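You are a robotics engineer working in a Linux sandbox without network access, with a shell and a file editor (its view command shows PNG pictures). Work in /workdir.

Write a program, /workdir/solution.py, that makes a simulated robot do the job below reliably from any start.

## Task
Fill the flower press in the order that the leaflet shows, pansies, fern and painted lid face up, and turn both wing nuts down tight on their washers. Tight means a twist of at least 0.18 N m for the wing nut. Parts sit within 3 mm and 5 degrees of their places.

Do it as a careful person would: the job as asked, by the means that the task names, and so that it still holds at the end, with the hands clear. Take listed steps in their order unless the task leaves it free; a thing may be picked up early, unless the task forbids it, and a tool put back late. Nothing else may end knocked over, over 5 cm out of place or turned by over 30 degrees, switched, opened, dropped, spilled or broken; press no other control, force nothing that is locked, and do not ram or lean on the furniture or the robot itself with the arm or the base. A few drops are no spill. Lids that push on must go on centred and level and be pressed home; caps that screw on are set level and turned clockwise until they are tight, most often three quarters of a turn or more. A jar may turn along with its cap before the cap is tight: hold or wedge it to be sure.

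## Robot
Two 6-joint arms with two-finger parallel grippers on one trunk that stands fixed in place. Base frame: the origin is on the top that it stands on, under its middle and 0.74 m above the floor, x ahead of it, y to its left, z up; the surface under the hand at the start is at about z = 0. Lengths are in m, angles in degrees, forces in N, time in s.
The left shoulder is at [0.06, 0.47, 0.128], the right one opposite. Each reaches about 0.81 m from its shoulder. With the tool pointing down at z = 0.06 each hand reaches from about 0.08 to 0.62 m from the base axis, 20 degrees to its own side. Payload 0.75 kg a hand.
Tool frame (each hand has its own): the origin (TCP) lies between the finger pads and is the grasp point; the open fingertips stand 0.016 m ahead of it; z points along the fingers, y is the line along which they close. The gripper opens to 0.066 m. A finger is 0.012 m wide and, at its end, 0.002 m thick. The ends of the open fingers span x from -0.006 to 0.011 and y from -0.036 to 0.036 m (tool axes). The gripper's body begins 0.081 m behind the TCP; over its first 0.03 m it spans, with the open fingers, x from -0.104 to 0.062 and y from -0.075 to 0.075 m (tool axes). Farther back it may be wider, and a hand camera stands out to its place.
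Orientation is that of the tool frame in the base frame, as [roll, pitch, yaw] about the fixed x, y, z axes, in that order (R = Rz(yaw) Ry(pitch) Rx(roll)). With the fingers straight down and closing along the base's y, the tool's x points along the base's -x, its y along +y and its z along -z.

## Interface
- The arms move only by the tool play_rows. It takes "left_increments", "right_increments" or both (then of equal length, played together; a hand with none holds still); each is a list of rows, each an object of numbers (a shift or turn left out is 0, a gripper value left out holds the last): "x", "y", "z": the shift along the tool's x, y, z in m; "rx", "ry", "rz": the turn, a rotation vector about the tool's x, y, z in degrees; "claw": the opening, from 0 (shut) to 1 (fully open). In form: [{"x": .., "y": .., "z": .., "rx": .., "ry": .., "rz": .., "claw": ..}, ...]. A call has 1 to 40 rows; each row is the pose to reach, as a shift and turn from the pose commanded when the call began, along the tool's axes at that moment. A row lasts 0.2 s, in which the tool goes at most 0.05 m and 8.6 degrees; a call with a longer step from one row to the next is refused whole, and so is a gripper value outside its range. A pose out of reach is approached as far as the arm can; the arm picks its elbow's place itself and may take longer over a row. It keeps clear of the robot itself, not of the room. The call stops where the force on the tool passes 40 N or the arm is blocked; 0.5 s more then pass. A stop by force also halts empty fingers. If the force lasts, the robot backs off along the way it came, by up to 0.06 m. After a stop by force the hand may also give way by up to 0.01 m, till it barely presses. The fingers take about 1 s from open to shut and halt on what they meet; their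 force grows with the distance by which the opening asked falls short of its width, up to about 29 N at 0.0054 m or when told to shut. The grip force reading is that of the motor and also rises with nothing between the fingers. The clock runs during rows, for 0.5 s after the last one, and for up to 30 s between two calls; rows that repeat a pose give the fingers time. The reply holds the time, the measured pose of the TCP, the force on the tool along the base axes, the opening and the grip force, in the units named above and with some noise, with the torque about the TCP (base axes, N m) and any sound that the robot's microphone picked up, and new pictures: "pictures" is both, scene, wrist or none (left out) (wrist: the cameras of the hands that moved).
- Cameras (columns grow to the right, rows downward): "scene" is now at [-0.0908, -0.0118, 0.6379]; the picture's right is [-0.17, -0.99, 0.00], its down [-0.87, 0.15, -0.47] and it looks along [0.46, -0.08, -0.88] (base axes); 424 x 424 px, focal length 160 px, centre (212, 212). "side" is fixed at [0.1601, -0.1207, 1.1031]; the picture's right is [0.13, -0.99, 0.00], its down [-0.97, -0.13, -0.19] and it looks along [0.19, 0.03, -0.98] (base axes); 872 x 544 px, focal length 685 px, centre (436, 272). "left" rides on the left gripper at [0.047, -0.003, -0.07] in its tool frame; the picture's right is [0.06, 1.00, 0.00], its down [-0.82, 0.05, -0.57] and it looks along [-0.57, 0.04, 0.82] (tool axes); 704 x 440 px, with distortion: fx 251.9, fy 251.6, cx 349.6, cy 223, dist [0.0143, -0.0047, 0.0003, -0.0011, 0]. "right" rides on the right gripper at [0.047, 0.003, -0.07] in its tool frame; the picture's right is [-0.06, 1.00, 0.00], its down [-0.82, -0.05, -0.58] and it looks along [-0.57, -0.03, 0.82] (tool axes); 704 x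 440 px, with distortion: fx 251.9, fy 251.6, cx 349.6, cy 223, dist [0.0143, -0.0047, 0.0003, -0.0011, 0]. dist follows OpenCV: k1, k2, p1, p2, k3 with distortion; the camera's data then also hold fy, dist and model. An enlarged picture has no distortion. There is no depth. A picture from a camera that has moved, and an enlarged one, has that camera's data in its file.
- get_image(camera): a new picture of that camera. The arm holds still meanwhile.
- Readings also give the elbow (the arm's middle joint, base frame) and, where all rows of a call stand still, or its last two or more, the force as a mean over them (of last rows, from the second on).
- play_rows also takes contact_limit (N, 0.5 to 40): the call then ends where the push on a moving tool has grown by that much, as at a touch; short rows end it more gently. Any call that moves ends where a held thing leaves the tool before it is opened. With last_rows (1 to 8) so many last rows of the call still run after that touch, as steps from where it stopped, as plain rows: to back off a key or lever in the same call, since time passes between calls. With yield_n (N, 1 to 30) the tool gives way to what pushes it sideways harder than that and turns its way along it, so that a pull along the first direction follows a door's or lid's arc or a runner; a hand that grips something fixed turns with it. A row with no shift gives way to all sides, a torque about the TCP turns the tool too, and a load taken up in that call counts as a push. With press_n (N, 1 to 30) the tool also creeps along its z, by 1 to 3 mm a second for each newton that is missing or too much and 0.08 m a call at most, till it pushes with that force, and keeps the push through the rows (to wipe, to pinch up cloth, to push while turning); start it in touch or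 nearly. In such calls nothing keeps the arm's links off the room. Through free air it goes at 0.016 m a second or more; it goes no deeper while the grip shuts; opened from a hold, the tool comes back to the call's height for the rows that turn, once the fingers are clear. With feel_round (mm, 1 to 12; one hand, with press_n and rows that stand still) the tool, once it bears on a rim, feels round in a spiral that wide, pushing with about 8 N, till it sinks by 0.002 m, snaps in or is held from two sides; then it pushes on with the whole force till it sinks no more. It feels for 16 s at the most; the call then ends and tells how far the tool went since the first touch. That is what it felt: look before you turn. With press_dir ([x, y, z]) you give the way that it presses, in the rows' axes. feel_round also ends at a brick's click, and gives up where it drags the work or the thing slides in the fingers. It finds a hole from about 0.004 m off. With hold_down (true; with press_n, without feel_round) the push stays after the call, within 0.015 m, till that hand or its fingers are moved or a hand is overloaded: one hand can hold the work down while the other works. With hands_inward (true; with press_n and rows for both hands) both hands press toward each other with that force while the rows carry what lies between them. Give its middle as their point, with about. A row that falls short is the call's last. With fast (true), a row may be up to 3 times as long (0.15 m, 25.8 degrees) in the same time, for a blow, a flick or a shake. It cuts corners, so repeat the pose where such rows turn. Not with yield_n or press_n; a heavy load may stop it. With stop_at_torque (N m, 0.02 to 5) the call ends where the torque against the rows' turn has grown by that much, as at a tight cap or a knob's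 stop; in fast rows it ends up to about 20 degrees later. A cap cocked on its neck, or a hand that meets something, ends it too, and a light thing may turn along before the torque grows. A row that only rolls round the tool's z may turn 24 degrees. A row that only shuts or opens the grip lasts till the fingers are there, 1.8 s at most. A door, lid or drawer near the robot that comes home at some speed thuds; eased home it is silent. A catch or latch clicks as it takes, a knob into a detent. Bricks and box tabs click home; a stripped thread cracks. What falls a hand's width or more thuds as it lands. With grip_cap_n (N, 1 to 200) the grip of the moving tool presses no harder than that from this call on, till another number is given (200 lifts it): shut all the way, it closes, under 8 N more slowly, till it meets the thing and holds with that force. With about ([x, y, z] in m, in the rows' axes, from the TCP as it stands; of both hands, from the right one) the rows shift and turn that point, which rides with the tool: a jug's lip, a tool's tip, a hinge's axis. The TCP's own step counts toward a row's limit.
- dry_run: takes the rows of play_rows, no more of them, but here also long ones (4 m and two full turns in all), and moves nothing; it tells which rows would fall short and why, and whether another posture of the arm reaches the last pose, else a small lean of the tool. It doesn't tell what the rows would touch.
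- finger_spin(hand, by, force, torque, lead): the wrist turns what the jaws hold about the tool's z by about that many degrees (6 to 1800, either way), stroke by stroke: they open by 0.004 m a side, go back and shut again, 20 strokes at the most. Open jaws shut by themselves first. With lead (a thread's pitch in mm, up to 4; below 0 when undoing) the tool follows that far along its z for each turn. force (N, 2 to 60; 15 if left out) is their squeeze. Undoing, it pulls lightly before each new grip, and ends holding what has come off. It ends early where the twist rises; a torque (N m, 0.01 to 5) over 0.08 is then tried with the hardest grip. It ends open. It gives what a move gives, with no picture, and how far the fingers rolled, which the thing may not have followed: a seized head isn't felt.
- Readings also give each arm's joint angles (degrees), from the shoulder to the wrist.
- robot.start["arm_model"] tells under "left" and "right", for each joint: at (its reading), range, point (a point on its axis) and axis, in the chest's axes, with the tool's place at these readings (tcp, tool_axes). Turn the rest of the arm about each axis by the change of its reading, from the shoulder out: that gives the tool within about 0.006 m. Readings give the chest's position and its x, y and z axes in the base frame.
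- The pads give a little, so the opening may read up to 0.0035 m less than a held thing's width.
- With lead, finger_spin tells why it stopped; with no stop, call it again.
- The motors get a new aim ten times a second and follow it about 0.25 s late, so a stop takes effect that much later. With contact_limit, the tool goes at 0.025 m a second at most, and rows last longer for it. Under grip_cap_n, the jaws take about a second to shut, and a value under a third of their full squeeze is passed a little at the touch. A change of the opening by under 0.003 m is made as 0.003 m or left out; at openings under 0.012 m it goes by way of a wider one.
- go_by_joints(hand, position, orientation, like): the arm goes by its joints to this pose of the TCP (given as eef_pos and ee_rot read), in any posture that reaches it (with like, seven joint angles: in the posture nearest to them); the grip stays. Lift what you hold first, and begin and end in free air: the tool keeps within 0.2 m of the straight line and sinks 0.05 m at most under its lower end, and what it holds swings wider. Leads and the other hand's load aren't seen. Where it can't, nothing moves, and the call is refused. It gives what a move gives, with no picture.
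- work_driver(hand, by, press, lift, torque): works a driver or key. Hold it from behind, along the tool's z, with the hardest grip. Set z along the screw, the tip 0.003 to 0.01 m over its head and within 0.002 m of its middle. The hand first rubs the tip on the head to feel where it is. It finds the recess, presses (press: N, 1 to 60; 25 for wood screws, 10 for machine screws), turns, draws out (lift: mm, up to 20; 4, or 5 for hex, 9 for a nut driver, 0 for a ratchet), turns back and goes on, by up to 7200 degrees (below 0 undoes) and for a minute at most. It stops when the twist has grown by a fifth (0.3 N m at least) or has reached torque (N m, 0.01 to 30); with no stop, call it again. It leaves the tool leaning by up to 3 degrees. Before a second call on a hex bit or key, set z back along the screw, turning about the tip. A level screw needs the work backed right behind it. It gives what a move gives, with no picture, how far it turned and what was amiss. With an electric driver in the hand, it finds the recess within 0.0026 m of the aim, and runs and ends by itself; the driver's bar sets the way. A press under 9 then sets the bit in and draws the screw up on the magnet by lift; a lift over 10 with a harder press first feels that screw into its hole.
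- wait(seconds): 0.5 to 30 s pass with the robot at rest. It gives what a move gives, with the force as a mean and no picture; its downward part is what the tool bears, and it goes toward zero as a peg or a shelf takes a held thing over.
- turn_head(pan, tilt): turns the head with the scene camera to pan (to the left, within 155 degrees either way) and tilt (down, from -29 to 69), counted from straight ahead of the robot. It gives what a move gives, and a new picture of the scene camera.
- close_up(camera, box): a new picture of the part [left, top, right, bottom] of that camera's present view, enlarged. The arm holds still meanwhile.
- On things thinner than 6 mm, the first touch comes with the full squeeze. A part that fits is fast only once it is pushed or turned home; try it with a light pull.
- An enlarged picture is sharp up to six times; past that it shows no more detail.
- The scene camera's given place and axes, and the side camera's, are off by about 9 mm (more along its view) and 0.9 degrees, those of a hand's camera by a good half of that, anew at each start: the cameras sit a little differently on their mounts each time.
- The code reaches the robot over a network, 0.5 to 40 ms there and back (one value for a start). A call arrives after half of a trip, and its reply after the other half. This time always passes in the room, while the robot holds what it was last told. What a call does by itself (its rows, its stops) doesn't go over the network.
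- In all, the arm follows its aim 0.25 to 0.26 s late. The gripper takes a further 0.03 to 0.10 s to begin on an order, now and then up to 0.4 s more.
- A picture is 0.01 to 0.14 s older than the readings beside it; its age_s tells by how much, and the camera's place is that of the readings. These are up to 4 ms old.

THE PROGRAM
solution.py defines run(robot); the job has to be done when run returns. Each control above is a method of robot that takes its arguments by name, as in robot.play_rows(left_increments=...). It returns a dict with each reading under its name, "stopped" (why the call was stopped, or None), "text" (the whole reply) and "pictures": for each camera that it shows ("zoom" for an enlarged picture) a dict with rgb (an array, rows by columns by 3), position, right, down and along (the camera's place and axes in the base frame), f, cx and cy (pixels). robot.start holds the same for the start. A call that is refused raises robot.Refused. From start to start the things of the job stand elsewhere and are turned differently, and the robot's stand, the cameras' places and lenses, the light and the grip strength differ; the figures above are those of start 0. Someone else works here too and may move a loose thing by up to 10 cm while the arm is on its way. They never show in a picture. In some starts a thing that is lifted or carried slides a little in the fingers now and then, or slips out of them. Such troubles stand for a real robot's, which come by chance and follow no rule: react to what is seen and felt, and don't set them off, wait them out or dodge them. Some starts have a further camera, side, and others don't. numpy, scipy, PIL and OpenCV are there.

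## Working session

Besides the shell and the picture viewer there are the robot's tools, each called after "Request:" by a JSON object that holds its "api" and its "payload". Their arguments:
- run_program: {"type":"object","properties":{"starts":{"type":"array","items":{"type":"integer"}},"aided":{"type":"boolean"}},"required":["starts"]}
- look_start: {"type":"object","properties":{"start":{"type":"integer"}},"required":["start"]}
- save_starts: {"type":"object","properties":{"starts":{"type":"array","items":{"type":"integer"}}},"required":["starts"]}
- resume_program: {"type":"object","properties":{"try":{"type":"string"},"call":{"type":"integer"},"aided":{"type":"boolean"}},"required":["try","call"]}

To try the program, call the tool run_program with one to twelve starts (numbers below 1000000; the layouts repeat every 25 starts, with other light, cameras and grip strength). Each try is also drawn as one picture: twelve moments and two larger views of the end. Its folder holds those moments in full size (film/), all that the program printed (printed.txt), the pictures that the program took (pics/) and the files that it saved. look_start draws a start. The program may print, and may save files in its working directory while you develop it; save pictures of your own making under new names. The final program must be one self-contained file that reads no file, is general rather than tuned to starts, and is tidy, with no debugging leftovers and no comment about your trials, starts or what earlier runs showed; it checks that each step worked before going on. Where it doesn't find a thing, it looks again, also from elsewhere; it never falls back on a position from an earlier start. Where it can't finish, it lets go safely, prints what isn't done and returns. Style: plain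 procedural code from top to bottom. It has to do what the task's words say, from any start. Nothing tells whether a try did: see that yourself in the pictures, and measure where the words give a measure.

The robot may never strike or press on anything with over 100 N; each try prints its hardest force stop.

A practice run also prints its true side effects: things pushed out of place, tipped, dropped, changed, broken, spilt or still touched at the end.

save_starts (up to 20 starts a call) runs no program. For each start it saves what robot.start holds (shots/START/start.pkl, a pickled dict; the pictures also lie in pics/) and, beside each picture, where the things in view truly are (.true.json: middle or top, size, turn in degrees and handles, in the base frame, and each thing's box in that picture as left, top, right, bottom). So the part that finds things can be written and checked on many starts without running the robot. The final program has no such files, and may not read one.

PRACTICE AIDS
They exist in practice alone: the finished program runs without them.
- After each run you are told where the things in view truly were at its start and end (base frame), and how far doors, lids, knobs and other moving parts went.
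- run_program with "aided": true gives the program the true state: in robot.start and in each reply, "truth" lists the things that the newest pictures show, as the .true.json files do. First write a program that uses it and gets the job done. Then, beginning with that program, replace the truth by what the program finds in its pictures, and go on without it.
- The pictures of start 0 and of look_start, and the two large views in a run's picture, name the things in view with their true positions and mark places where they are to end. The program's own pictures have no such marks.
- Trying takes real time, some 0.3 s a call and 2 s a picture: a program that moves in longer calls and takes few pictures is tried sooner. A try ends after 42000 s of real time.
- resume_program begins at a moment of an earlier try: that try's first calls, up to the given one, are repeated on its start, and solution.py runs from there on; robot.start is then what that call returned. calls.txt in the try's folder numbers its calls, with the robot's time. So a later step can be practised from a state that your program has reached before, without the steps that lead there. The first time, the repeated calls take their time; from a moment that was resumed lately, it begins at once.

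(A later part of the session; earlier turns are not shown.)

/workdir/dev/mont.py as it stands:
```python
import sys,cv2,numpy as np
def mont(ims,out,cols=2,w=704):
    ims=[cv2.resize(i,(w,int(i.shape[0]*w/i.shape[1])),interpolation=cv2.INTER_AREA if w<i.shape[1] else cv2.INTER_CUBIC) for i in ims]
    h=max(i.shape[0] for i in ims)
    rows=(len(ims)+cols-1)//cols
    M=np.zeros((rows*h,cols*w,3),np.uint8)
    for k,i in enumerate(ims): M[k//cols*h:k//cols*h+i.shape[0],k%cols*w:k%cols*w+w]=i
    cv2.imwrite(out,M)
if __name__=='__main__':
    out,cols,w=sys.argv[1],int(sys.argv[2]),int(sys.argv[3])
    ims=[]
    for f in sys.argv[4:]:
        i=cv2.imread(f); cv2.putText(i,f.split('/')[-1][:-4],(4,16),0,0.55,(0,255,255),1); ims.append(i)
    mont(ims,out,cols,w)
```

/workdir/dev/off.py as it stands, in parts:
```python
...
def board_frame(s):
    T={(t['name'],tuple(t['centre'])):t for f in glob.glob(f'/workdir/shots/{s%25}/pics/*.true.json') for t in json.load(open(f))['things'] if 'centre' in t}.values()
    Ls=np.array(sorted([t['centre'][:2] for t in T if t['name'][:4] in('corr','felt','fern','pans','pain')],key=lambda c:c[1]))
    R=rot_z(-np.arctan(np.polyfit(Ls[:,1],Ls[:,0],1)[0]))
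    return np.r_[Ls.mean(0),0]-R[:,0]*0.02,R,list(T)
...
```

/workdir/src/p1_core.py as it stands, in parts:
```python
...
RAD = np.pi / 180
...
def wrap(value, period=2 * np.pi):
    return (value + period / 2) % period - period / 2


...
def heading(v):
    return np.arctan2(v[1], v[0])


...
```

View /workdir/start0/pics/000_side.png

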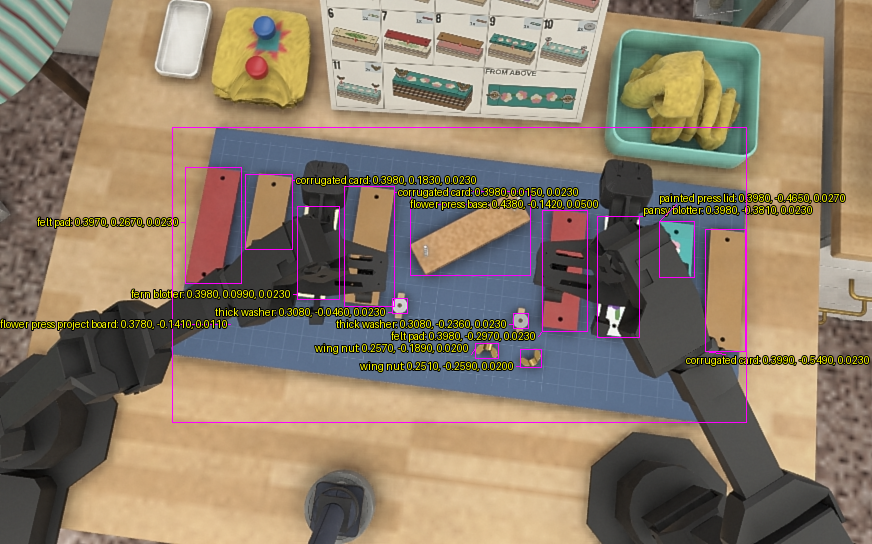

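```bash
cd /workdir && cat dev/leaf.py; ls pics | head -80; for r in 019 020 023 024 025 026; do echo "== $r"; cat runs/${r}_start4/printed.txt | cut -c1-260 | tail -32; done
```

```text
import pickle,json,glob,numpy as np,cv2,sys
sys.path.insert(0,'dev')
from mont import mont
def proj(p,X):
    d=X-p['position']; z=d@p['along']
    return np.stack([p['cx']+p['f']*(d@p['right'])/z,p['cy']+p['f']*(d@p['down'])/z],-1)
ims=[]
for s in range(25):
    st=pickle.load(open(f'shots/{s}/start.pkl','rb'))
    T=[t for f in glob.glob(f'shots/{s}/pics/*.true.json') for t in json.load(open(f))['things']]
    print(s,set((t['name'][:6],t['tilt']) for t in T if t.get('tilt')), set(tuple(t['size']) for t in T if 'size' in t and t['name'][:4] in ('corr','felt','fern','pans','pain','wing','thic')) if s%8==0 else '')
    L=[t for t in T if 'leaflet' in t['name']]
    c=np.array(L[0]['centre']) if L else np.array([.735,-.1,.133]); y=np.radians(L[0]['yaw'] if L else -90)
    u=np.array([np.cos(y),np.sin(y),0]); n=np.array([-u[1],u[0],0]); v=n*0.135+[0,0,0.265]
    a,b=np.meshgrid(np.linspace(-.23,.23,300),np.linspace(.55,-.55,200))
    X=c-n*0.028+a[...,None]*u+b[...,None]*v
    best=None
    for cam in ('side','scene'):
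        p=st['pictures'][cam]; q=proj(p,X).astype(np.float32)
        im=cv2.remap(p['rgb'],q[...,0],q[...,1],cv2.INTER_CUBIC)
        best=im if best is None else np.where(best.sum(-1,keepdims=True)==0,im,best)
    ims.append(best[...,::-1].copy())
mont(ims,'pics/leaf.png',5,300)
a1.png
a2.png
leaf.png
== 019
  [512] slid l p[-145.9  190.8  105.2] yaw-118.5 z[-0.9  2.4] gap34.0 gf12.7 F[-0.2  0.3  3. ] T[0.31, 0.18, -0.01] [-145.1  190.8   84.5] -119.7
  [514] hold 0.75 moved 0.7 [ 0.1  1.5 20.2] z [ 1.4 -4. ] at [-144.8  190.9   84.6]
  [514] down l p[-145.9  190.7  104.9] yaw-118.5 z[-0.9  2.4] gap34.0 gf12.5 F[0.3 0.4 3.4] T[0.32, 0.18, 0.03] q5 49 [(array([-145.7,  190.2,   94. ]), -28.0, 4)] [(array([-144.8,  111.2,   50. ]), -89.0)] 
  [515] slid l p[-145.9  190.7  102. ] yaw-118.5 z[-0.8  2.4] gap34.0 gf11.8 F[0.  0.1 3.7] T[0.31, 0.15, 0.02] [-144.8  190.9   81.7] -119.4
  [517] hold 0.77 moved 0.8 [ 0.5  1.7 19.9] z [ 0.3 -4.7] at [-144.5  191.1   81.8]
  [517] down l p[-145.9  190.6  101.7] yaw-118.5 z[-0.8  2.3] gap34.0 gf12.5 F[0.  0.1 4.2] T[0.3, 0.14, 0.0] q5 49 [(array([-145.7,  190.2,   91. ]), -28.0, 4)] [(array([-144.8,  111.2,   50. ]), -89.0)] 
MARK 518 on t=842
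  [521] turn l p[-146.   191.4   98. ] yaw-163.2 z[-1.1  2.8] gap33.2 gf13.2 F[-1.6  4.1  0.6] T[0.04, -0.1, 0.0] q5 93 [(array([-145.7,  191.2,   89. ]), -72.0, 0)] [(array([-144.8,  111.2,   50. ]), -89.0)] 
  [524] turn l p[-146.3  191.4   97.5] yaw151.8 z[-1.1  3. ] gap33.2 gf13.3 F[ 0.1 -0.1  0.1] T[0.2, -0.04, 0.03] q5 138 [(array([-146.7,  191.3,   89. ]), -116.0, 0)] [(array([-145.8,  111.2,   50. ]), -88.0)] 
  [527] turn l p[-146.5  191.3   97.3] yaw115.0 z[-1.1  3. ] gap33.0 gf12.5 F[0.2 0.7 2.4] T[0.24, 0.05, 0.04] q5 175 [(array([-146.7,  191.3,   89. ]), -153.0, 1)] [(array([-145.8,  111.2,   50. ]), -88.0)] 
time_s: 851.6
left_eef_pos: [0.2046, 0.0695, 0.0966]
left_ee_rot: [-179.0, 2.4, -66.0]
left_wrist_force: [0.2, 0.7, 2.4]
left_mean force: [0.26, 0.59, 2.07]
left_ft_torque: [0.24, 0.05, 0.04]
left_finger_gap: 0.033
left_grip_force: 12.5
left_joint angles: [70.5, 18.3, 0.0, 90.8, -0.8, 73.3, -175.2]
left_elbow: [0.11, 0.328, 0.3938]
right_eef_pos: [0.2405, -0.4706, 0.3261]
right_ee_rot: [179.8, -0.6, 179.9]
right_wrist_force: [0.2, 0.5, 0.9]
right_mean force: [0.27, 0.04, 0.06]
right_ft_torque: [-0.03, 0.0, 0.02]
right_finger_gap: 0.0382
right_grip_force: 0.1
right_joint angles: [-0.4, -29.8, 0.0, 98.7, 0.2, 111.7, -0.3]
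right_elbow: [-0.0371, -0.4691, 0.4181]
chest position: [-0.0, -0.0001, 0.1281]
chest axes: [[1.0, 0.0, 0.0], [0.0, 1.0, 0.0], [0.0, 0.0, 1.0]]
head pan, tilt: [-8.0, 55.1]
== 020
  [521] turn l p[-146.   191.3   97.9] yaw-163.2 z[-1.1  2.9] gap33.2 gf13.6 F[-1.2  3.8  0.4] T[0.05, -0.13, -0.02] q5 93 [-145.7  191.2   89. ] -72 t0 [-144.8  111.2   50. ] -89 
  [522] STOPPED the grip shut on nothing
['time_s: 905.6', 'fingers rolled: 240.0', 'strokes: 2', 'stopped: the grip shut on nothing']
  [524] spin l p[-143.7  189.7   89.2] yaw175.5 z[-0.8  3.6] gap10.6 gf12.3 F[ 1.3 -0.2 -0.5] T[-0.12, -0.02, -0.01] q5 115 [-150.7  190.3   88. ] 13 t0 [-149.8  110.3   50. ] -88 
  [525] STOPPED the grip shut on nothing
['time_s: 958.7', 'fingers rolled: 40.0', 'strokes: 1', 'stopped: the grip shut on nothing']
  [527] spin l p[-141.7  189.3   76.7] yaw-120.2 z[-0.3  4.1] gap34.0 gf13.1 F[1.3 2.3 4.1] T[-0.07, -0.01, -0.07] q5 50 [-154.9  179.4   88. ] 31 t0 [-152.9   99.3   50. ] -88 
  [528] STOPPED the jaws are shut, and hold nothing
['time_s: 961.9', 'fingers rolled: 0.0', 'strokes: 0', 'stopped: the jaws are shut, and hold nothing']
  [530] spin l p[-141.6  189.3   76.7] yaw-120.2 z[-0.3  4.1] gap33.8 gf13.5 F[0.3 1.9 4.7] T[-0.02, -0.01, -0.03] q5 50 [-154.9  179.4   88. ] 31 t0 [-152.9   99.3   50. ] -88 
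  [531] STOPPED the jaws are shut, and hold nothing
['time_s: 965.1', 'fingers rolled: 0.0', 'strokes: 0', 'stopped: the jaws are shut, and hold nothing']
  [533] spin l p[-141.6  189.3   76.7] yaw-120.2 z[-0.3  4.1] gap33.6 gf12.2 F[0.1 1.8 4.2] T[-0.04, 0.0, -0.06] q5 50 [-154.9  179.4   88. ] 31 t0 [-152.9   99.3   50. ] -88 
== 023
  [519] turn l p[-146.2  191.2   97.8] yaw170.5 z[-1.1  2.8] gap33.2 gf13.1 F[-0.2 -0.7 -0.6] T[0.08, -0.08, -0.01] q5 120 [-145.7  191.2   89. ] -98 t0 [-144.8  111.2   50. ] -89 
  [519] hold 19.352857420490576 7.999999999999983 [ 65.1  11.3 117.8  13.8  34.4 145.9]
  [524] holding r p[-145.4   28.7   34.1] yaw-89.6 z[ 0.1 19.6] gap53.6 gf18.4 F[2.  1.4 8.3] T[-0.35, 0.1, 0.1]
  [530] back l p[-144.9  190.7   91. ] yaw-99.1 z[-0.5 -0.1] gap48.2 gf0.1 F[-0.6 -1.4  4.2] T[0.3, 0.05, 0.02] q5 30 [-146.7  191.3   89. ] -98 t0 [-145.8  111.2   50. ] -89 
MARK 531 ready t=870
  [532] stroke 0 l p[-146.1  190.8   89.9] yaw171.6 z[-0.7  0.1] gap19.4 gf0.8 F[-2.2  2.8  2. ] T[-0.12, -0.01, 0.1] q5 119 [-145.7  191.2   88. ] -151 t0 [-145.8  111.2   50. ] -89 
  [534] stroke 1 l p[-146.1  192.    88.6] yaw171.3 z[-0.6  0.3] gap19.2 gf0.4 F[-1.9 -0.2  4.2] T[0.06, -0.06, 0.05] q5 119 [-145.7  191.2   88. ] 31 t0 [-145.8  111.2   50. ] -89 
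  [538] stroke 2 l p[-145.2  191.7   88.7] yaw171.8 z[-0.7  0.2] gap19.2 gf0.0 F[-0.3  1.5  5.8] T[0.18, 0.09, 0.11] q5 119 [-145.7  191.2   87. ] -150 t0 [-145.8  111.2   50. ] -89 
  [540] STOPPED stopped in row 1 (left hand): the held thing left the tool; the commanded pose is now the measured one
['time_s: 893.5', "left joints allow a turn about the tool's z of: [270.0, -70.0]", 'stopped in row 1 (left hand): the held thing left the tool; the commanded pose is now the measured one']
  [540] stroke 3 l p[-145.6  190.7   89.9] yaw33.1 z[-0.6 -0.1] gap19.4 gf0.1 F[-0.3  0.2 -0.8] T[-0.1, -0.04, 0.01] q5 -102 [-145.7  191.2   87. ] -150 t0 [-145.8  111.2   50. ] -89 
  [542] stop l p[-145.4  190.8   89.9] yaw33.1 z[-0.6 -0.1] gap19.4 gf0.0 F[-0.1  0.5 -0.5] T[-0.09, -0.01, 0.01] q5 -102 [-145.7  191.2   87. ] -150 t0 [-145.8  111.2   50. ] -89 
== 024
  [538] STOPPED stopped in row 1 (left hand): the force on the tool passed its limit at 40 N (the readings are from after the stop); the commanded pose is now the measured one
  [560] stroke 9 l p[-144.9  191.3   89. ] yaw171.8 z[-0.6  0. ] gap17.8 gf0.3 F[-0.5  1.7  1.5] T[-0.19, -0.03, 0.09] q5 119 [-144.7  191.2   84. ] 29 t0 [-144.8  111.2   50. ] -90 
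  [563] stroke 10 l p[-145.3  191.6   89.2] yaw171.1 z[-0.7  0.2] gap19.8 gf0.0 F[ 1.2 -0.1  1.2] T[0.11, 0.06, 0.02] q5 120 [-144.7  191.2   83. ] -152 t0 [-144.8  111.2   50. ] -90 
  [566] stroke 11 l p[-146.   191.2   90.1] yaw171.7 z[-0.9 -0. ] gap19.2 gf0.6 F[-1.   0.7  0.3] T[-0.25, -0.07, 0.08] q5 119 [-144.7  191.2   83. ] 34 t0 [-144.8  111.2   50. ] -90 
MARK 568 stroke t=966
  [570] STOPPED stopped in row 10 (left hand): the torque grew by the amount asked; the commanded pose is now the measured one
['time_s: 971.0', "left joints allow a turn about the tool's z of: [70.0, -280.0]", 'stops so far: 1, the hardest at 40 N', 'stopped in row 10 (left hand): the torque grew by the amount asked; the commanded pose is now the measured one']
  [570] stroke 12 l p[-142.   194.4   89.5] yaw-173.9 z[-0.5  0.6] gap20.0 gf2.0 F[-0.3  1.9 -0.3] T[-0.18, -0.03, 0.01] q5 105 [-144.7  190.2   83. ] -124 t0 [-145.8  111.2   50. ] -89 
  [572] stop l p[-141.8  194.5   89.2] yaw-173.2 z[-0.5  0.5] gap19.6 gf4.6 F[ 2.5 -3.6  2. ] T[0.27, 0.05, 0.0] q5 104 [-144.7  190.2   83. ] -124 t0 [-145.8  111.2   50. ] -89 
  [573] more l p[-141.6  194.6   89.2] yaw-178.8 z[-0.4  0.6] gap19.8 gf5.2 F[-0.7  1.6  0.2] T[-0.25, -0.13, 0.13] q5 110 [-145.7  191.2   83. ] -126 t0 [-145.8  111.2   50. ] -89 
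  [574] more l p[-141.5  194.5   89.3] yaw175.6 z[-0.4  0.5] gap20.4 gf6.0 F[-2.3  7.   0. ] T[-0.37, -0.07, 0.17] q5 115 [-145.7  191.2   83. ] -129 t0 [-145.8  111.2   50. ] -89 
  [575] more l p[-141.3  194.2   89.6] yaw169.4 z[-0.4  0.6] gap20.6 gf9.2 F[-1.7  7.1  0.2] T[-0.48, -0.06, 0.14] q5 122 [-146.7  191.3   83. ] -131 t0 [-146.8  111.2   50. ] -89 
  [576] more l p[-141.   194.1   89.7] yaw163.8 z[-0.3  0.5] gap20.8 gf10.2 F[0.9 4.1 0.2] T[-0.17, 0.05, 0.2] q5 127 [-147.7  191.3   83. ] -131 t0 [-146.8  111.2   50. ] -89 
  [577] more l p[-141.   193.8   89.7] yaw157.4 z[-0.3  0.4] gap21.2 gf10.3 F[ 1.8 -0.6  0.4] T[0.07, 0.15, 0.17] q5 134 [-148.7  191.3   83. ] -131 t0 [-147.8  111.3   50. ] -89 
  [578] more l p[-141.   193.4   89.7] yaw151.3 z[-0.3  0.3] gap21.2 gf13.8 F[ 2.3 -1.9 -1. ] T[0.03, 0.11, 0.18] q5 140 [-150.7  192.3   83. ] -131 t1 [-148.8  112.3   50. ] -89 
  [579] more l p[-140.3  192.3   89.6] yaw145.2 z[-0.4 -0.1] gap20.8 gf11.1 F[ 3.9 -7.5  0.3] T[0.22, 0.02, 0.16] q5 146 [-150.7  192.3   83. ] -131 t1 [-149.8  112.3   50. ] -88 
  [580] STOPPED stopped in row 3 (left hand): the held thing left the tool; the commanded pose is now the measured one
['time_s: 982.8', "left joints allow a turn about the tool's z of: [20.0, -320.0]", 'stops so far: 1, the hardest at 40 N', 'stopped in row 3 (left hand): the held thing left the tool; the commanded pose is now the measured one']
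  [580] more l p[-141.3  191.9   90. ] yaw139.2 z[-0.5 -0.1] gap19.8 gf0.7 F[-0.9 -0.3 -1.5] T[0.14, -0.04, -0.01] q5 152 [-152.7  193.3   83. ] -133 t1 [-150.7  113.3   50. ] -88 
== 025
  [570] STOPPED stopped in row 9 (left hand): the torque grew by the amount asked; the commanded pose is now the measured one
['time_s: 970.2', "left joints allow a turn about the tool's z of: [100.0, -250.0]", 'stops so far: 1, the hardest at 40 N', 'stopped in row 9 (left hand): the torque grew by the amount asked; the commanded pose is now the measured one']
  [570] stroke l p[-145.4  191.8   89.4] yaw-143.8 z[-0.7  0. ] gap17.8 gf0.0 F[-0.1  1.1 -0.5] T[-0.1, -0.03, -0.01] q5 75 [-144.7  191.2   83. ] -108 t0 [-144.8  111.2   50. ] -90 
  [582] ready l p[-143.2  190.7   94.3] yaw82.0 z[ 0.2 -0.7] gap49.8 gf0.1 F[-0.8  2.1 -2.1] T[-0.01, 0.02, 0.0] q5 -151 [-144.7  191.2   83. ] -108 t0 [-144.8  111.2   50. ] -90 
MARK 583 final t=993
  [584] shut l p[-143.3  190.2   94.8] yaw82.0 z[ 0.2 -0.9] gap12.6 gf22.4 F[ 0.4 -1.2  0.1] T[0.21, 0.09, 0.02] q5 -151 [-143.7  190.2   83. ] -109 t0 [-144.8  110.2   50. ] -90 
  [585] more l p[-143.   190.    95.4] yaw76.4 z[ 0.2 -1. ] gap12.8 gf22.8 F[-0.7  1.4 -0.2] T[-0.13, -0.11, 0.06] q5 -146 [-142.7  190.2   83. ] -109 t0 [-143.8  110.2   50. ] -90 
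  [586] more l p[-143.   189.9   95.6] yaw70.5 z[ 0.2 -1. ] gap13.0 gf23.1 F[-2.6  2.3  0.1] T[-0.17, -0.1, 0.04] q5 -140 [-142.7  190.2   83. ] -109 t0 [-143.8  110.2   50. ] -90 
  [587] more l p[-142.8  189.8   95.9] yaw64.2 z[ 0.2 -1. ] gap12.8 gf23.0 F[-3.2  7.5  0.2] T[-0.33, -0.13, 0.04] q5 -134 [-142.7  190.2   84. ] -109 t0 [-143.8  110.2   50. ] -90 
  [588] more l p[-143.   189.4   96.1] yaw58.0 z[ 0.2 -1. ] gap12.4 gf23.2 F[-2.2  3.9  0. ] T[-0.26, -0.04, -0.01] q5 -127 [-141.7  190.2   84. ] -109 t0 [-143.8  110.2   51. ] -90 
  [589] more l p[-143.2  189.    96.2] yaw52.6 z[ 0.4 -1.1] gap12.0 gf22.9 F[ 0.  -2.6  0. ] T[0.31, 0.3, 0.08] q5 -122 [-141.7  190.2   84. ] -109 t0 [-143.8  110.2   51. ] -90 
  [590] more l p[-142.8  189.    96.3] yaw46.7 z[ 0.4 -1.1] gap12.2 gf23.1 F[-1.8  2.8  1.3] T[-0.1, -0.04, 0.16] q5 -116 [-141.7  190.2   84. ] -110 t0 [-142.8  110.2   51. ] -90 
  [591] more l p[-142.5  189.1   96.4] yaw41.3 z[ 0.4 -1.1] gap12.4 gf23.1 F[-1.5  2.5 -0.3] T[0.07, 0.24, 0.24] q5 -111 [-140.7  190.2   84. ] -115 t0 [-142.8  110.2   51. ] -91 
  [594] more l p[-142.2  189.1   96.6] yaw35.2 z[ 0.5 -1.1] gap12.4 gf23.3 F[ 0.6 -3.1  0.1] T[0.32, 0.34, 0.24] q5 -105 [-140.7  190.2   84. ] -121 t0 [-142.8  110.2   51. ] -91 
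  [595] more l p[-141.8  188.9   96.4] yaw29.1 z[ 0.5 -1.1] gap12.4 gf23.5 F[-1.3 -1.4 -0.3] T[0.58, 0.06, 0.27] q5 -99 [-139.7  190.2   84. ] -127 t0 [-141.8  110.2   51. ] -91 
  [596] more l p[-141.3  188.8   96.4] yaw23.4 z[ 0.5 -1.2] gap12.4 gf23.2 F[-1.1  3.9  0. ] T[0.2, 0.19, 0.31] q5 -93 [-139.7  189.2   84. ] -133 t0 [-141.8  110.2   51. ] -91 
  [597] more l p[-141.1  189.    96.4] yaw17.3 z[ 0.6 -1.2] gap12.4 gf23.1 F[-1.6  5.6  0.6] T[0.13, 0.24, 0.32] q5 -87 [-138.7  189.1   84. ] -139 t0 [-141.8  110.2   51. ] -91 
  [598] more l p[-140.7  189.1   95.9] yaw11.5 z[ 0.6 -1.3] gap12.4 gf23.3 F[ 0.5 -1.9  2.1] T[0.55, 0.22, 0.28] q5 -81 [-138.7  189.1   83. ] -144 t0 [-140.8  109.2   50. ] -91 
  [601] more l p[-140.2  189.5   95.3] yaw5.3 z[ 0.6 -1.3] gap12.4 gf22.9 F[-1.5  7.3  0.2] T[0.03, -0.08, 0.26] q5 -75 [-137.7  189.1   83. ] -150 t0 [-140.8  109.2   50. ] -91 
  [602] more l p[-140.   189.5   95.4] yaw-0.8 z[ 0.7 -1.3] gap12.4 gf23.3 F[-0.5  3.8 -0.1] T[0.17, -0.05, 0.3] q5 -68 [-137.7  189.1   83. ] -156 t0 [-140.8  109.2   50. ] -91 
  [603] more l p[-139.8  189.6   95.4] yaw-6.6 z[ 0.7 -1.4] gap12.4 gf23.0 F[ 1.7 -0.4  1.9] T[0.53, 0.2, 0.32] q5 -63 [-137.7  189.1   83. ] -161 t0 [-140.8  109.2   50. ] -91 
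  [604] more l p[-139.6  189.7   95.4] yaw-12.1 z[ 0.8 -1.4] gap12.6 gf23.0 F[-0.5  3.  -0.5] T[0.46, 0.19, 0.35] q5 -57 [-137.7  189.1   83. ] -166 t0 [-140.8  109.2   50. ] -91 
== 026
  [590] ready l p[-144.9  192.8   92.6] yaw82.2 z[-0.2  0.3] gap49.8 gf0.0 F[-0.8 -0.8  3.9] T[0.32, -0.01, -0.05] q5 -152 [-144.7  191.2   83. ] -108 t0 [-144.8  111.2   50. ] -90 
MARK 591 final t=1003
  [592] shut l p[-144.3  192.6   91.8] yaw82.3 z[0.  0.2] gap12.6 gf22.6 F[ 2.8 -5.3  8.9] T[0.31, 0.22, 0.04] q5 -152 [-144.7  191.2   83. ] -108 t0 [-145.8  111.2   50. ] -89 
  [593] STOPPED stopped in row 20 (left hand): the torque grew by the amount asked; the commanded pose is now the measured one
['time_s: 1012.4', "left joints allow a turn about the tool's z of: [230.0, -110.0]", 'stops so far: 1, the hardest at 40 N', 'stopped in row 20 (left hand): the torque grew by the amount asked; the commanded pose is now the measured one']
  [593] turned l p[-143.3  192.1   91.3] yaw-9.4 z[-0. -0.] gap12.6 gf23.6 F[ 0.6  1.  -0.8] T[0.11, 0.02, -0.03] q5 -60 [-146.7  192.3   82. ] -158 t0 [-146.8  112.2   50. ] -90 
  [595] rest l p[-143.1  192.    91.2] yaw-9.0 z[ 0. -0.] gap12.4 gf22.8 F[-0.3  0.9 -0.1] T[-0.1, -0.06, 0.07] q5 -60 [-145.7  192.2   83. ] -158 t0 [-146.8  112.2   50. ] -90 
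  [596] more l p[-143.2  191.6   91.3] yaw-22.5 z[-0.1 -0.2] gap12.8 gf22.6 F[ 1.5 -4.8  4.5] T[0.21, 0.24, 0.33] q5 -47 [-145.7  192.2   83. ] -168 t0 [-146.8  112.2   50. ] -90 
  [597] more l p[-143.2  191.4   91.5] yaw-37.5 z[-0.1 -0.3] gap13.0 gf23.0 F[-1.2  3.7 -3.8] T[-0.54, -0.13, 0.35] q5 -32 [-145.7  192.2   83. ] 177 t0 [-146.8  112.2   50. ] -90 
  [598] more l p[-143.1  191.2   91.6] yaw-52.3 z[-0.  -0.3] gap13.2 gf23.3 F[-1.1  2.3 -3.5] T[-0.5, -0.13, 0.41] q5 -17 [-144.7  192.2   83. ] 163 t0 [-146.8  112.2   50. ] -90 
  [599] more l p[-143.1  191.    91.7] yaw-67.4 z[-0.1 -0.4] gap13.2 gf22.9 F[-1.2  2.9 -2.3] T[-0.48, -0.05, 0.41] q5 -2 [-144.7  193.2   83. ] 148 t0 [-146.7  113.2   50. ] -90 
  [600] more l p[-143.1  190.9   91.7] yaw-81.8 z[-0.1 -0.4] gap13.2 gf23.1 F[ 1.7 -4.7  0.3] T[0.03, 0.34, 0.5] q5 13 [-143.7  193.2   83. ] 134 t0 [-145.7  113.2   50. ] -91 
  [601] more l p[-143.1  190.9   91.6] yaw-96.2 z[-0.1 -0.4] gap13.2 gf23.1 F[ 0.4 -2.4 -0.4] T[-0.14, 0.36, 0.69] q5 27 [-143.7  193.2   83. ] 119 t0 [-145.7  113.2   50. ] -91 
  [602] more l p[-139.4  191.9   91.9] yaw-108.2 z[-0.  -0.4] gap17.6 gf23.4 F[ 0.6  0.  -3.2] T[-0.22, 0.02, 1.34] q5 39 [-138.7  192.1   83. ] 117 t0 [-143.8  112.2   51. ] -94 
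  [603] more l p[-135.7  195.    91.1] yaw-126.0 z[0.3 0.2] gap23.2 gf23.1 F[5.1 0.5 3.7] T[-0.15, 0.11, 0.62] q5 57 [-135.7  190.1   82. ] 116 t1 [-142.8  110.2   50. ] -95 
  [604] more l p[-132.8  197.    91.3] yaw-141.3 z[0.8 0.5] gap24.8 gf23.2 F[3.8 5.6 3.8] T[-0.28, -0.22, 0.42] q5 73 [-135.7  190.1   83. ] 116 t1 [-142.8  110.2   50. ] -95 
  [605] STOPPED stopped in row 4 (left hand): the held thing left the tool; the commanded pose is now the measured one
['time_s: 1028.9', "left joints allow a turn about the tool's z of: [80.0, -260.0]", 'stops so far: 1, the hardest at 40 N', 'stopped in row 4 (left hand): the held thing left the tool; the commanded pose is now the measured one']
  [605] more l p[-136.5  194.6   91.7] yaw-158.3 z[0.5 0.2] gap0.0 gf18.0 F[-0.4  0.9 -0.5] T[-0.03, -0.03, 0.01] q5 89 [-146.7  190.3   83. ] 120 t1 [-147.8  110.3   50. ] -90 
```

```bash
cd /workdir && for r in 019 023 024; do echo "== $r"; sed -n '/^def extra/,$p' runs/${r}_start4/solution.py | cut -c1-200 | grep -v '^_STATE'; done
```

```text
== 019
== 023
def extra(r): return [l for l in r['text'].split('\n') if not l.startswith(('left_', 'right_', 'chest', 'head'))]
def rows(w, a, R, **kw):
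    r = take_readings(w, w['robot'].play_rows(**{a['name'] + '_increments': R}, **kw))
    if r['stopped']: a['aim'] = a['q'].copy(); print(extra(r))
    else: a['aim'][5] += R[-1].get('rz', 0) * RAD
    return r
def hold_press(w, arm):
    press = w["press"]
    R = press["R"] @ tool_down(np.pi * (arm["side"] < 0), -20 * RAD)
    p = press["p"] + press["R"] @ [0.075 * arm["side"], 0, 0.008] - R @ PAD
    say('hold', ease(w, arm, p, R) / RAD, clearance(w, p, R, OPENING) * 1000, joints_for(w, arm, p, R) / RAD)
    set_fingers(w, arm, OPENING)
    travel(w, arm, p, R)
    settle(w, arm, p + 0.06 * UP, R, within=0.0015, tries=3)
    lower(w, arm, p[2])
    set_fingers(w, arm, 0, 20)
    say('holding', hs(w, arm))
def main(w, resumed):
    a, b = w['arms']
    w['maps'] = dict(tops=np.zeros((0, 3)))
    aim = a['aim'].copy(); aim[5] = 120 * RAD
    drive(w, a, aim, rest=2); nutstate(w, a, 'turn')
    hold_press(w, b)
    a['held'] = None
    set_fingers(w, a, 0.048)
    tip = stud_tips(w)[1]
    R = tool_down(heading(-hand_pose(w, a)[1][:, 0]) + 90 * RAD)
    settle(w, a, np.r_[tip[:2], 0.099], R, lever=0); lower(w, a, 0.091)
    see(w, a); nutstate(w, a, 'back'); mark(w, 'ready')
    for k in range(13):
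        R = [dict(claw=0.019 / OPENING)] * 2 + [dict(rz=float(z)) for z in np.r_[np.arange(1, 11) * 22.2, 222]]
        if k == 0: R = R[:2] + [dict(rz=float(z)) for z in np.r_[np.arange(1, 5) * 22.5, 90]]
        r = rows(w, a, R, stop_at_torque=0.12, grip_cap_n=200); nutstate(w, a, 'stroke %d' % k)
        if r['stopped']: break
        if k == 1: see(w, a)
        rows(w, a, [dict(claw=0.73)] * 2 + [dict(rz=-float(z)) for z in np.r_[np.arange(1, 11) * 22.2, 222]])
        if k in (10, 11, 12): mark(w, 'stroke')
    see(w, a); nutstate(w, a, 'stop')

_BASE=518
== 024
def extra(r): return [l for l in r['text'].split('\n') if not l.startswith(('left_', 'right_', 'chest', 'head'))]
def rows(w, a, R, **kw):
    r = take_readings(w, w['robot'].play_rows(**{a['name'] + '_increments': R}, **kw))
    if r['stopped']: a['aim'] = a['q'].copy(); print(extra(r))
    else: a['aim'][5] += R[-1].get('rz', 0) * RAD
    return r
def main(w, resumed):
    a, b = w['arms']
    for k in range(20):
        set_fingers(w, a, 0.019)
        R = [dict(rz=float(z)) for z in np.r_[np.arange(1, 11) * 22.2, 222]]
        if k == 0: R = [dict(rz=float(z)) for z in np.r_[np.arange(1, 5) * 22.5, 90]]
        r = rows(w, a, R, stop_at_torque=0.12)
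        if k > 8 or r['stopped']: nutstate(w, a, 'stroke %d' % k)
        if r['stopped']: break
        rows(w, a, [dict(claw=0.73)] * 2 + [dict(rz=-float(z)) for z in np.r_[np.arange(1, 11) * 22.2, 222]])
        if k > 10: mark(w, 'stroke')
    see(w, a); nutstate(w, a, 'stop')
    for k in range(8):
        if a['q'][5] > 165 * RAD: break
        rows(w, a, [dict(rz=6.0)] * 3); nutstate(w, a, 'more')
    see(w, a)

_BASE=531
```

View /workdir/pics/leaf.png

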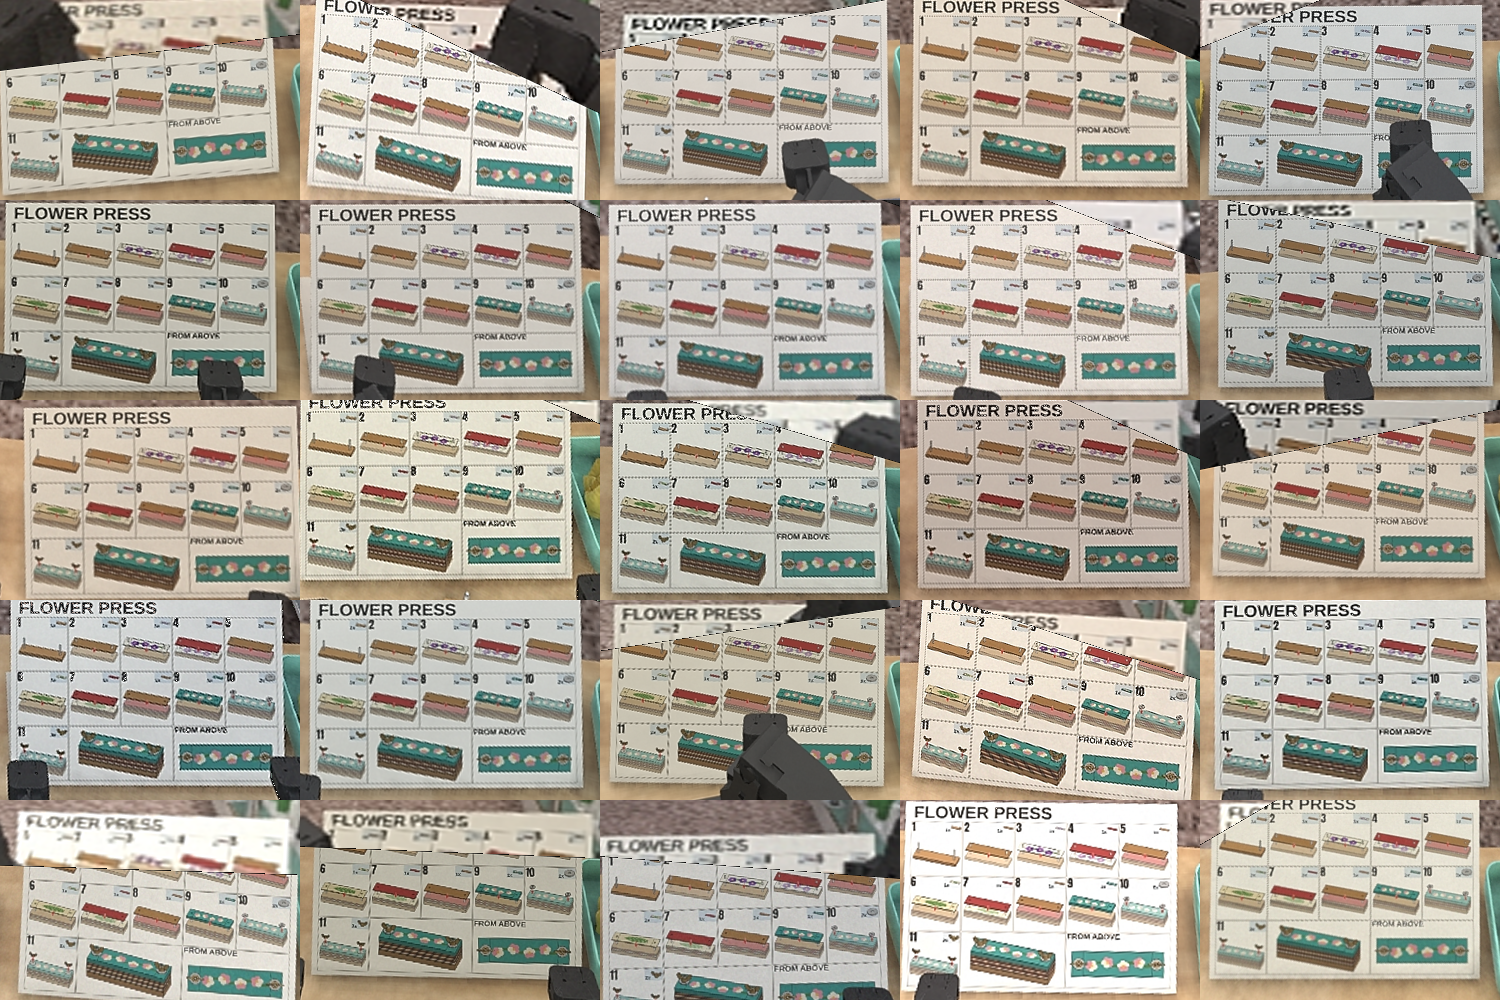

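```bash
cd /workdir && cat dev/summ.py | head -30; python3 - <<'E'
exec(open('dev/off.py').read())
for s in range(25):
    o,R,T=board_frame(s)
    def f(n): return ' '.join('(%.0f,%.0f y%.0f t%.0f)'%(*(R.T@(np.array(t['centre'])-o))[:2]*1000,wrap(t['yaw']*RAD-heading(R[:,0]))/RAD,t['tilt']) for t in {tuple(np.round(t['centre'],2)):t for t in T if n in t['name']}.values())
    print(s,'o',(o[:2]*1000).round(),'%.0f'%(heading(R[:,0])/RAD),'base',f('press base'),'nuts',f('wing nut'))
E
```

```text
import pickle,json,glob,numpy as np
names=set()
for s in range(25):
    st=pickle.load(open(f'shots/{s}/start.pkl','rb'))
    things={}
    for f in sorted(glob.glob(f'shots/{s}/pics/*.true.json')):
        for t in json.load(open(f))['things']:
            things[(t['name'],tuple(t.get('centre',t.get('top',[0,0,0]))))]=t
            names.add(t['name'])
    T=list(things.values())
    g=lambda n:[t for t in T if n in t['name']]
    b=g('project board')[0]
    order=''.join({'corr':'C','felt':'F','fern':'N','pans':'P','pain':'L'}[t['name'][:4]] for t in sorted([t for t in T if t['name'][:4] in('corr','felt','fern','pans','pain')],key=lambda t:-t['centre'][1]))
    f=lambda t:f"{t['centre'][:2]} y{t['yaw']:.0f}"+(f" t{t['tilt']}" if t['tilt'] else '')
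    print(s,'side' in st['pictures'],order,'board',f(b),'base',f(g('press base')[0]),'nuts',[f(t) for t in g('wing nut')],'leaf',[f(t) for t in g('leaflet')], st['arm_model']['left']['point'][0])
print(names)
print(g('leaflet'))
0 o [ 378. -141.] 0 base (60,-1 y125 t0) nuts (-121,-48 y-97 t90) (-127,-118 y125 t90)
1 o [375. -90.] 0 base (96,26 y-35 t0) nuts (-140,-206 y-39 t90) (-129,79 y86 t90)
2 o [357. -95.] -0 base (92,56 y-166 t0) nuts (-92,8 y-151 t90) (-132,-149 y71 t90)
3 o [378. -91.] 0 base (79,61 y15 t0) nuts (-124,287 y13 t90) (-162,98 y-131 t90)
4 o [ 355. -116.] 1 base (80,1 y-57 t0) nuts (-160,2 y1 t90) (-147,135 y19 t90)
5 o [366. -95.] -1 base (102,31 y-27 t0) nuts (-151,63 y41 t90) (-166,-88 y-82 t90)
6 o [ 355. -114.] 1 base (112,12 y117 t0) nuts (-139,77 y11 t90) (-167,-105 y169 t90)
7 o [ 377. -141.] -0 base (62,35 y139 t0) nuts (-158,-5 y-76 t90) (-133,143 y86 t90)
8 o [362. -15.] 1 base (107,-37 y-173 t0) nuts (-106,-18 y166 t90) (-142,-243 y-6 t90)
9 o [372. -39.] 1 base (6,0 y-162 t0) nuts (-149,-70 y37 t90) (-117,-330 y-58 t90)
10 o [ 368. -111.] 0 base (84,51 y-18 t0) nuts (-132,-86 y26 t90) (-118,129 y-61 t90)
11 o [ 375. -136.] 1 base (105,23 y169 t0) nuts (-150,-35 y122 t90) (-154,114 y101 t90)
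12 o [ 368. -104.] 0 base (84,-3 y161 t0) nuts (-153,-185 y85 t90) (-127,94 y-85 t90)
13 o [ 337. -111.] 3 base (76,-10 y-76 t0) nuts (-129,-65 y21 t90) (-149,-124 y-42 t90)
14 o [ 377. -100.] 1 base (30,-0 y90 t0) nuts (-140,-135 y-82 t90) (-103,-198 y-122 t90)
15 o [380. -92.] 0 base (63,-2 y69 t0) nuts (-148,169 y-77 t90) (-65,60 y-18 t90)
16 o [ 359. -149.] 2 base (80,55 y-22 t0) nuts (-108,-117 y-123 t90) (-115,150 y165 t90)
17 o [ 352. -105.] 2 base (1,22 y1 t0) nuts (-153,21 y85 t90) (-131,270 y158 t90)
18 o [ 381. -146.] 0 base (81,-13 y105 t0) nuts (-97,-45 y51 t90) (-127,33 y-29 t90)
19 o [355. -26.] 1 base (94,-18 y-176 t0) nuts (-128,-30 y152 t90) (-136,-218 y28 t90)
20 o [ 379. -130.] 0 base (67,-51 y-171 t0) nuts (-121,253 y-137 t90) (-164,-104 y-2 t90)
21 o [ 367. -148.] 2 base (-4,16 y-165 t0) nuts (-143,-126 y-111 t90) (-126,144 y126 t90)
22 o [ 363. -112.] 0 base (79,-8 y-140 t0) nuts (-162,-73 y130 t90) (-129,89 y-43 t90)
23 o [350. -44.] 3 base (87,-29 y-18 t0) nuts (-97,56 y-1 t90) (-122,-153 y13 t90)
24 o [377. -94.] -1 base (104,13 y25 t0) nuts (-117,44 y-67 t90) (-127,-17 y106 t90)
```

```bash
cd /workdir && sed -n '/^def main/,$p' runs/019_start4/solution.py | cut -c1-200 | grep -v '^_STATE'; head -12 runs/019_start4/printed.txt | cut -c1-220; cat dev/t21.py; cat dev/t20.py
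```

```text
def main(w, resumed):
    a = w['arms'][0]
    survey(w); find_press(w)
    t = max(loose(w, 'nut')[:2], key=lambda t: t['p'][1])
    take(w, a, t)
    R = a['held']['R']
    bring_over(w, a, STUD, np.array([0, np.pi]) + np.pi / 2 + 60 * RAD, np.array([0.03, 0, 0]))
    see(w, a); nutstate(w, a, 'over')
    mark(w, 'over')
    for z in (0.087, 0.085, 0.082):
        slide_down(w, a, z); v = see(w, a); measure_hold(w, a, v); nutstate(w, a, 'down')
    mark(w, 'on')
    for k in range(3):
        aim = a['aim'].copy(); aim[5] += 45 * RAD
        drive(w, a, aim); see(w, a); nutstate(w, a, 'turn')
    print(w['robot'].last['text'])

_BASE=475
  [480] press ['0.92'] [-143.6  109.4   13.3] 90.4 [-144.8  111.2   50. ] y-90 t0
  [484] closer nut 0.70 [-134.7  323.2   22.9] tilt 0 roll 0 [-134.9  323.1   23. ] y92 t0
  [489] closer nut 0.63 [-134.6  323.    22.9] tilt 0 roll 0 [-134.9  323.1   23. ] y92 t0
  [496] gripped l p[-134.1  321.5   33.9] yaw2.2 z[-0.1 -0.3] gap34.0 gf12.7 F[-0.3 -0.8  4.9] T[0.14, 0.1, -0.08]
  [501] hold 0.72 moved 2.2 [-0.5  1.  21. ] z [ 1.8 -1.7] at [-129.   213.2   98.4]
  [501] body 0.97 [-145.   110.7   13. ] 90.1
  [501] studs 0.81 [-144.9  111.4   13. ] 90.0 [-144.8  111.2   50. ] y-90 t0
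  [505] over True l p[-145.1  191.   111.8] yaw-118.6 z[-0.9  2.4] gap34.0 gf12.4 F[-0.6  3.5 -0.3] T[-0.31, -0.01, 0.0] [-144.8  190.9   90.7] -120.1
  [507] over l p[-145.2  191.   111.8] yaw-118.5 z[-0.9  2.4] gap34.0 gf12.9 F[-1.   3.1 -0.3] T[-0.29, 0.0, 0.01] q5 49 [(array([-144.7,  191.2,  101. ]), -28.0, 3)] [(array([-144.8,  111.2,   50. ]), -89.0)] 
MARK 508 over t=832
  [509] slid l p[-145.9  190.6  108.1] yaw-118.4 z[-0.9  2.3] gap34.0 gf13.3 F[ 0.6 -1.2  4. ] T[0.28, 0.13, 0.0] [-145.6  190.5   87.1] -120.0
  [511] hold 0.78 moved 0.9 [-0.2  1.4 20.6] z [ 1.6 -3.1] at [-145.2  190.9   87.1]
exec(open('dev/off.py').read())
ims=[];i2=[]
for run,base,i,held in (('019_start4',475,489,0),('019_start4',475,501,1),('023_start4',518,530,0),('025_start4',568,582,0)):
    L=load(run); w,arm,v=hview(L,i-base)
    hp=hand_pose(w,arm)[0]
    n,c,yaw,_=min([t for t in truths(L,i-base,w) if 'wing' in t[0]],key=lambda t:norm(t[1]-hp))
    p,R,sh=fit_outline(v,'nut',c-0.010*UP,rot_z(yaw+np.pi/2),freedom(0.002,0.002,0.3,5),0.003)
    print(i,(c-0.01*UP)*1000,p*1000,'%.2f %.2f'%(sh,overlap(v,'nut',p,R)))
    k=5; u=(project(v,c)*k).astype(int); h=int(0.024*252/norm(c-v['p'])*k)
    cut=lambda im:cv2.resize(im[u[1]-h:u[1]+h,u[0]-h:u[0]+h],(400,400))
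    ims.append(cut(draw(v,[dict(kind='nut',p=p,R=R)],k=k)))
    i2.append(cut(cv2.resize((np.dstack([likeness(v,'nut')]*3)*255).astype(np.uint8),None,fx=k,fy=k)))
    ins=shrink(silhouette(v,placed_solids('nut',p,R)),2)
    print([np.round(np.percentile((t-m)[ins],[5,25,50,75,95]).astype(float),2).tolist() for t,m in zip(tones(v['rgb'],0.7),arm['mat'])])
mont(ims+i2,'pics/a1.png',4,380)
exec(open('dev/off.py').read())
for s in range(25):
    st=pickle.load(open(f'shots/{s}/start.pkl','rb')); o,R,T=board_frame(s)
    w=dict(board=(o,R),arms=[make_arm(st,n) for n in('left','right')])
    def e(a,p,z): return ease(w,a,np.r_[p[:2],z],tool_down(0))/RAD
    B=lambda t:R.T@(np.array(t['centre'])-o)
    wa=sorted([B(t) for t in T if 'washer' in t['name']],key=lambda p:-p[1]); nu=sorted([B(t) for t in T if 'wing' in t['name']],key=lambda p:-p[1])
    y0=(R.T@(np.array([o[0]-0.145,0,0])-o))[1]
    L,Rr=w['arms']
    print(s,'o',np.round(o[:2]*1000),'yaw %.0f'%(heading(R[:,0])/RAD),'washL',['%.0f'%e(L,p,0.04) for p in wa],'washR',['%.0f'%e(Rr,p,0.04) for p in wa],'farstud %.0f %.0f'%(e(L,np.array([-0.145,y0-0.08]),0.11),e(Rr,np.array([-0.145,y0+0.08]),0.11)),'nuts',[(round(p[0]*1000),round((p[1]-y0)*1000)) for p in nu])
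```

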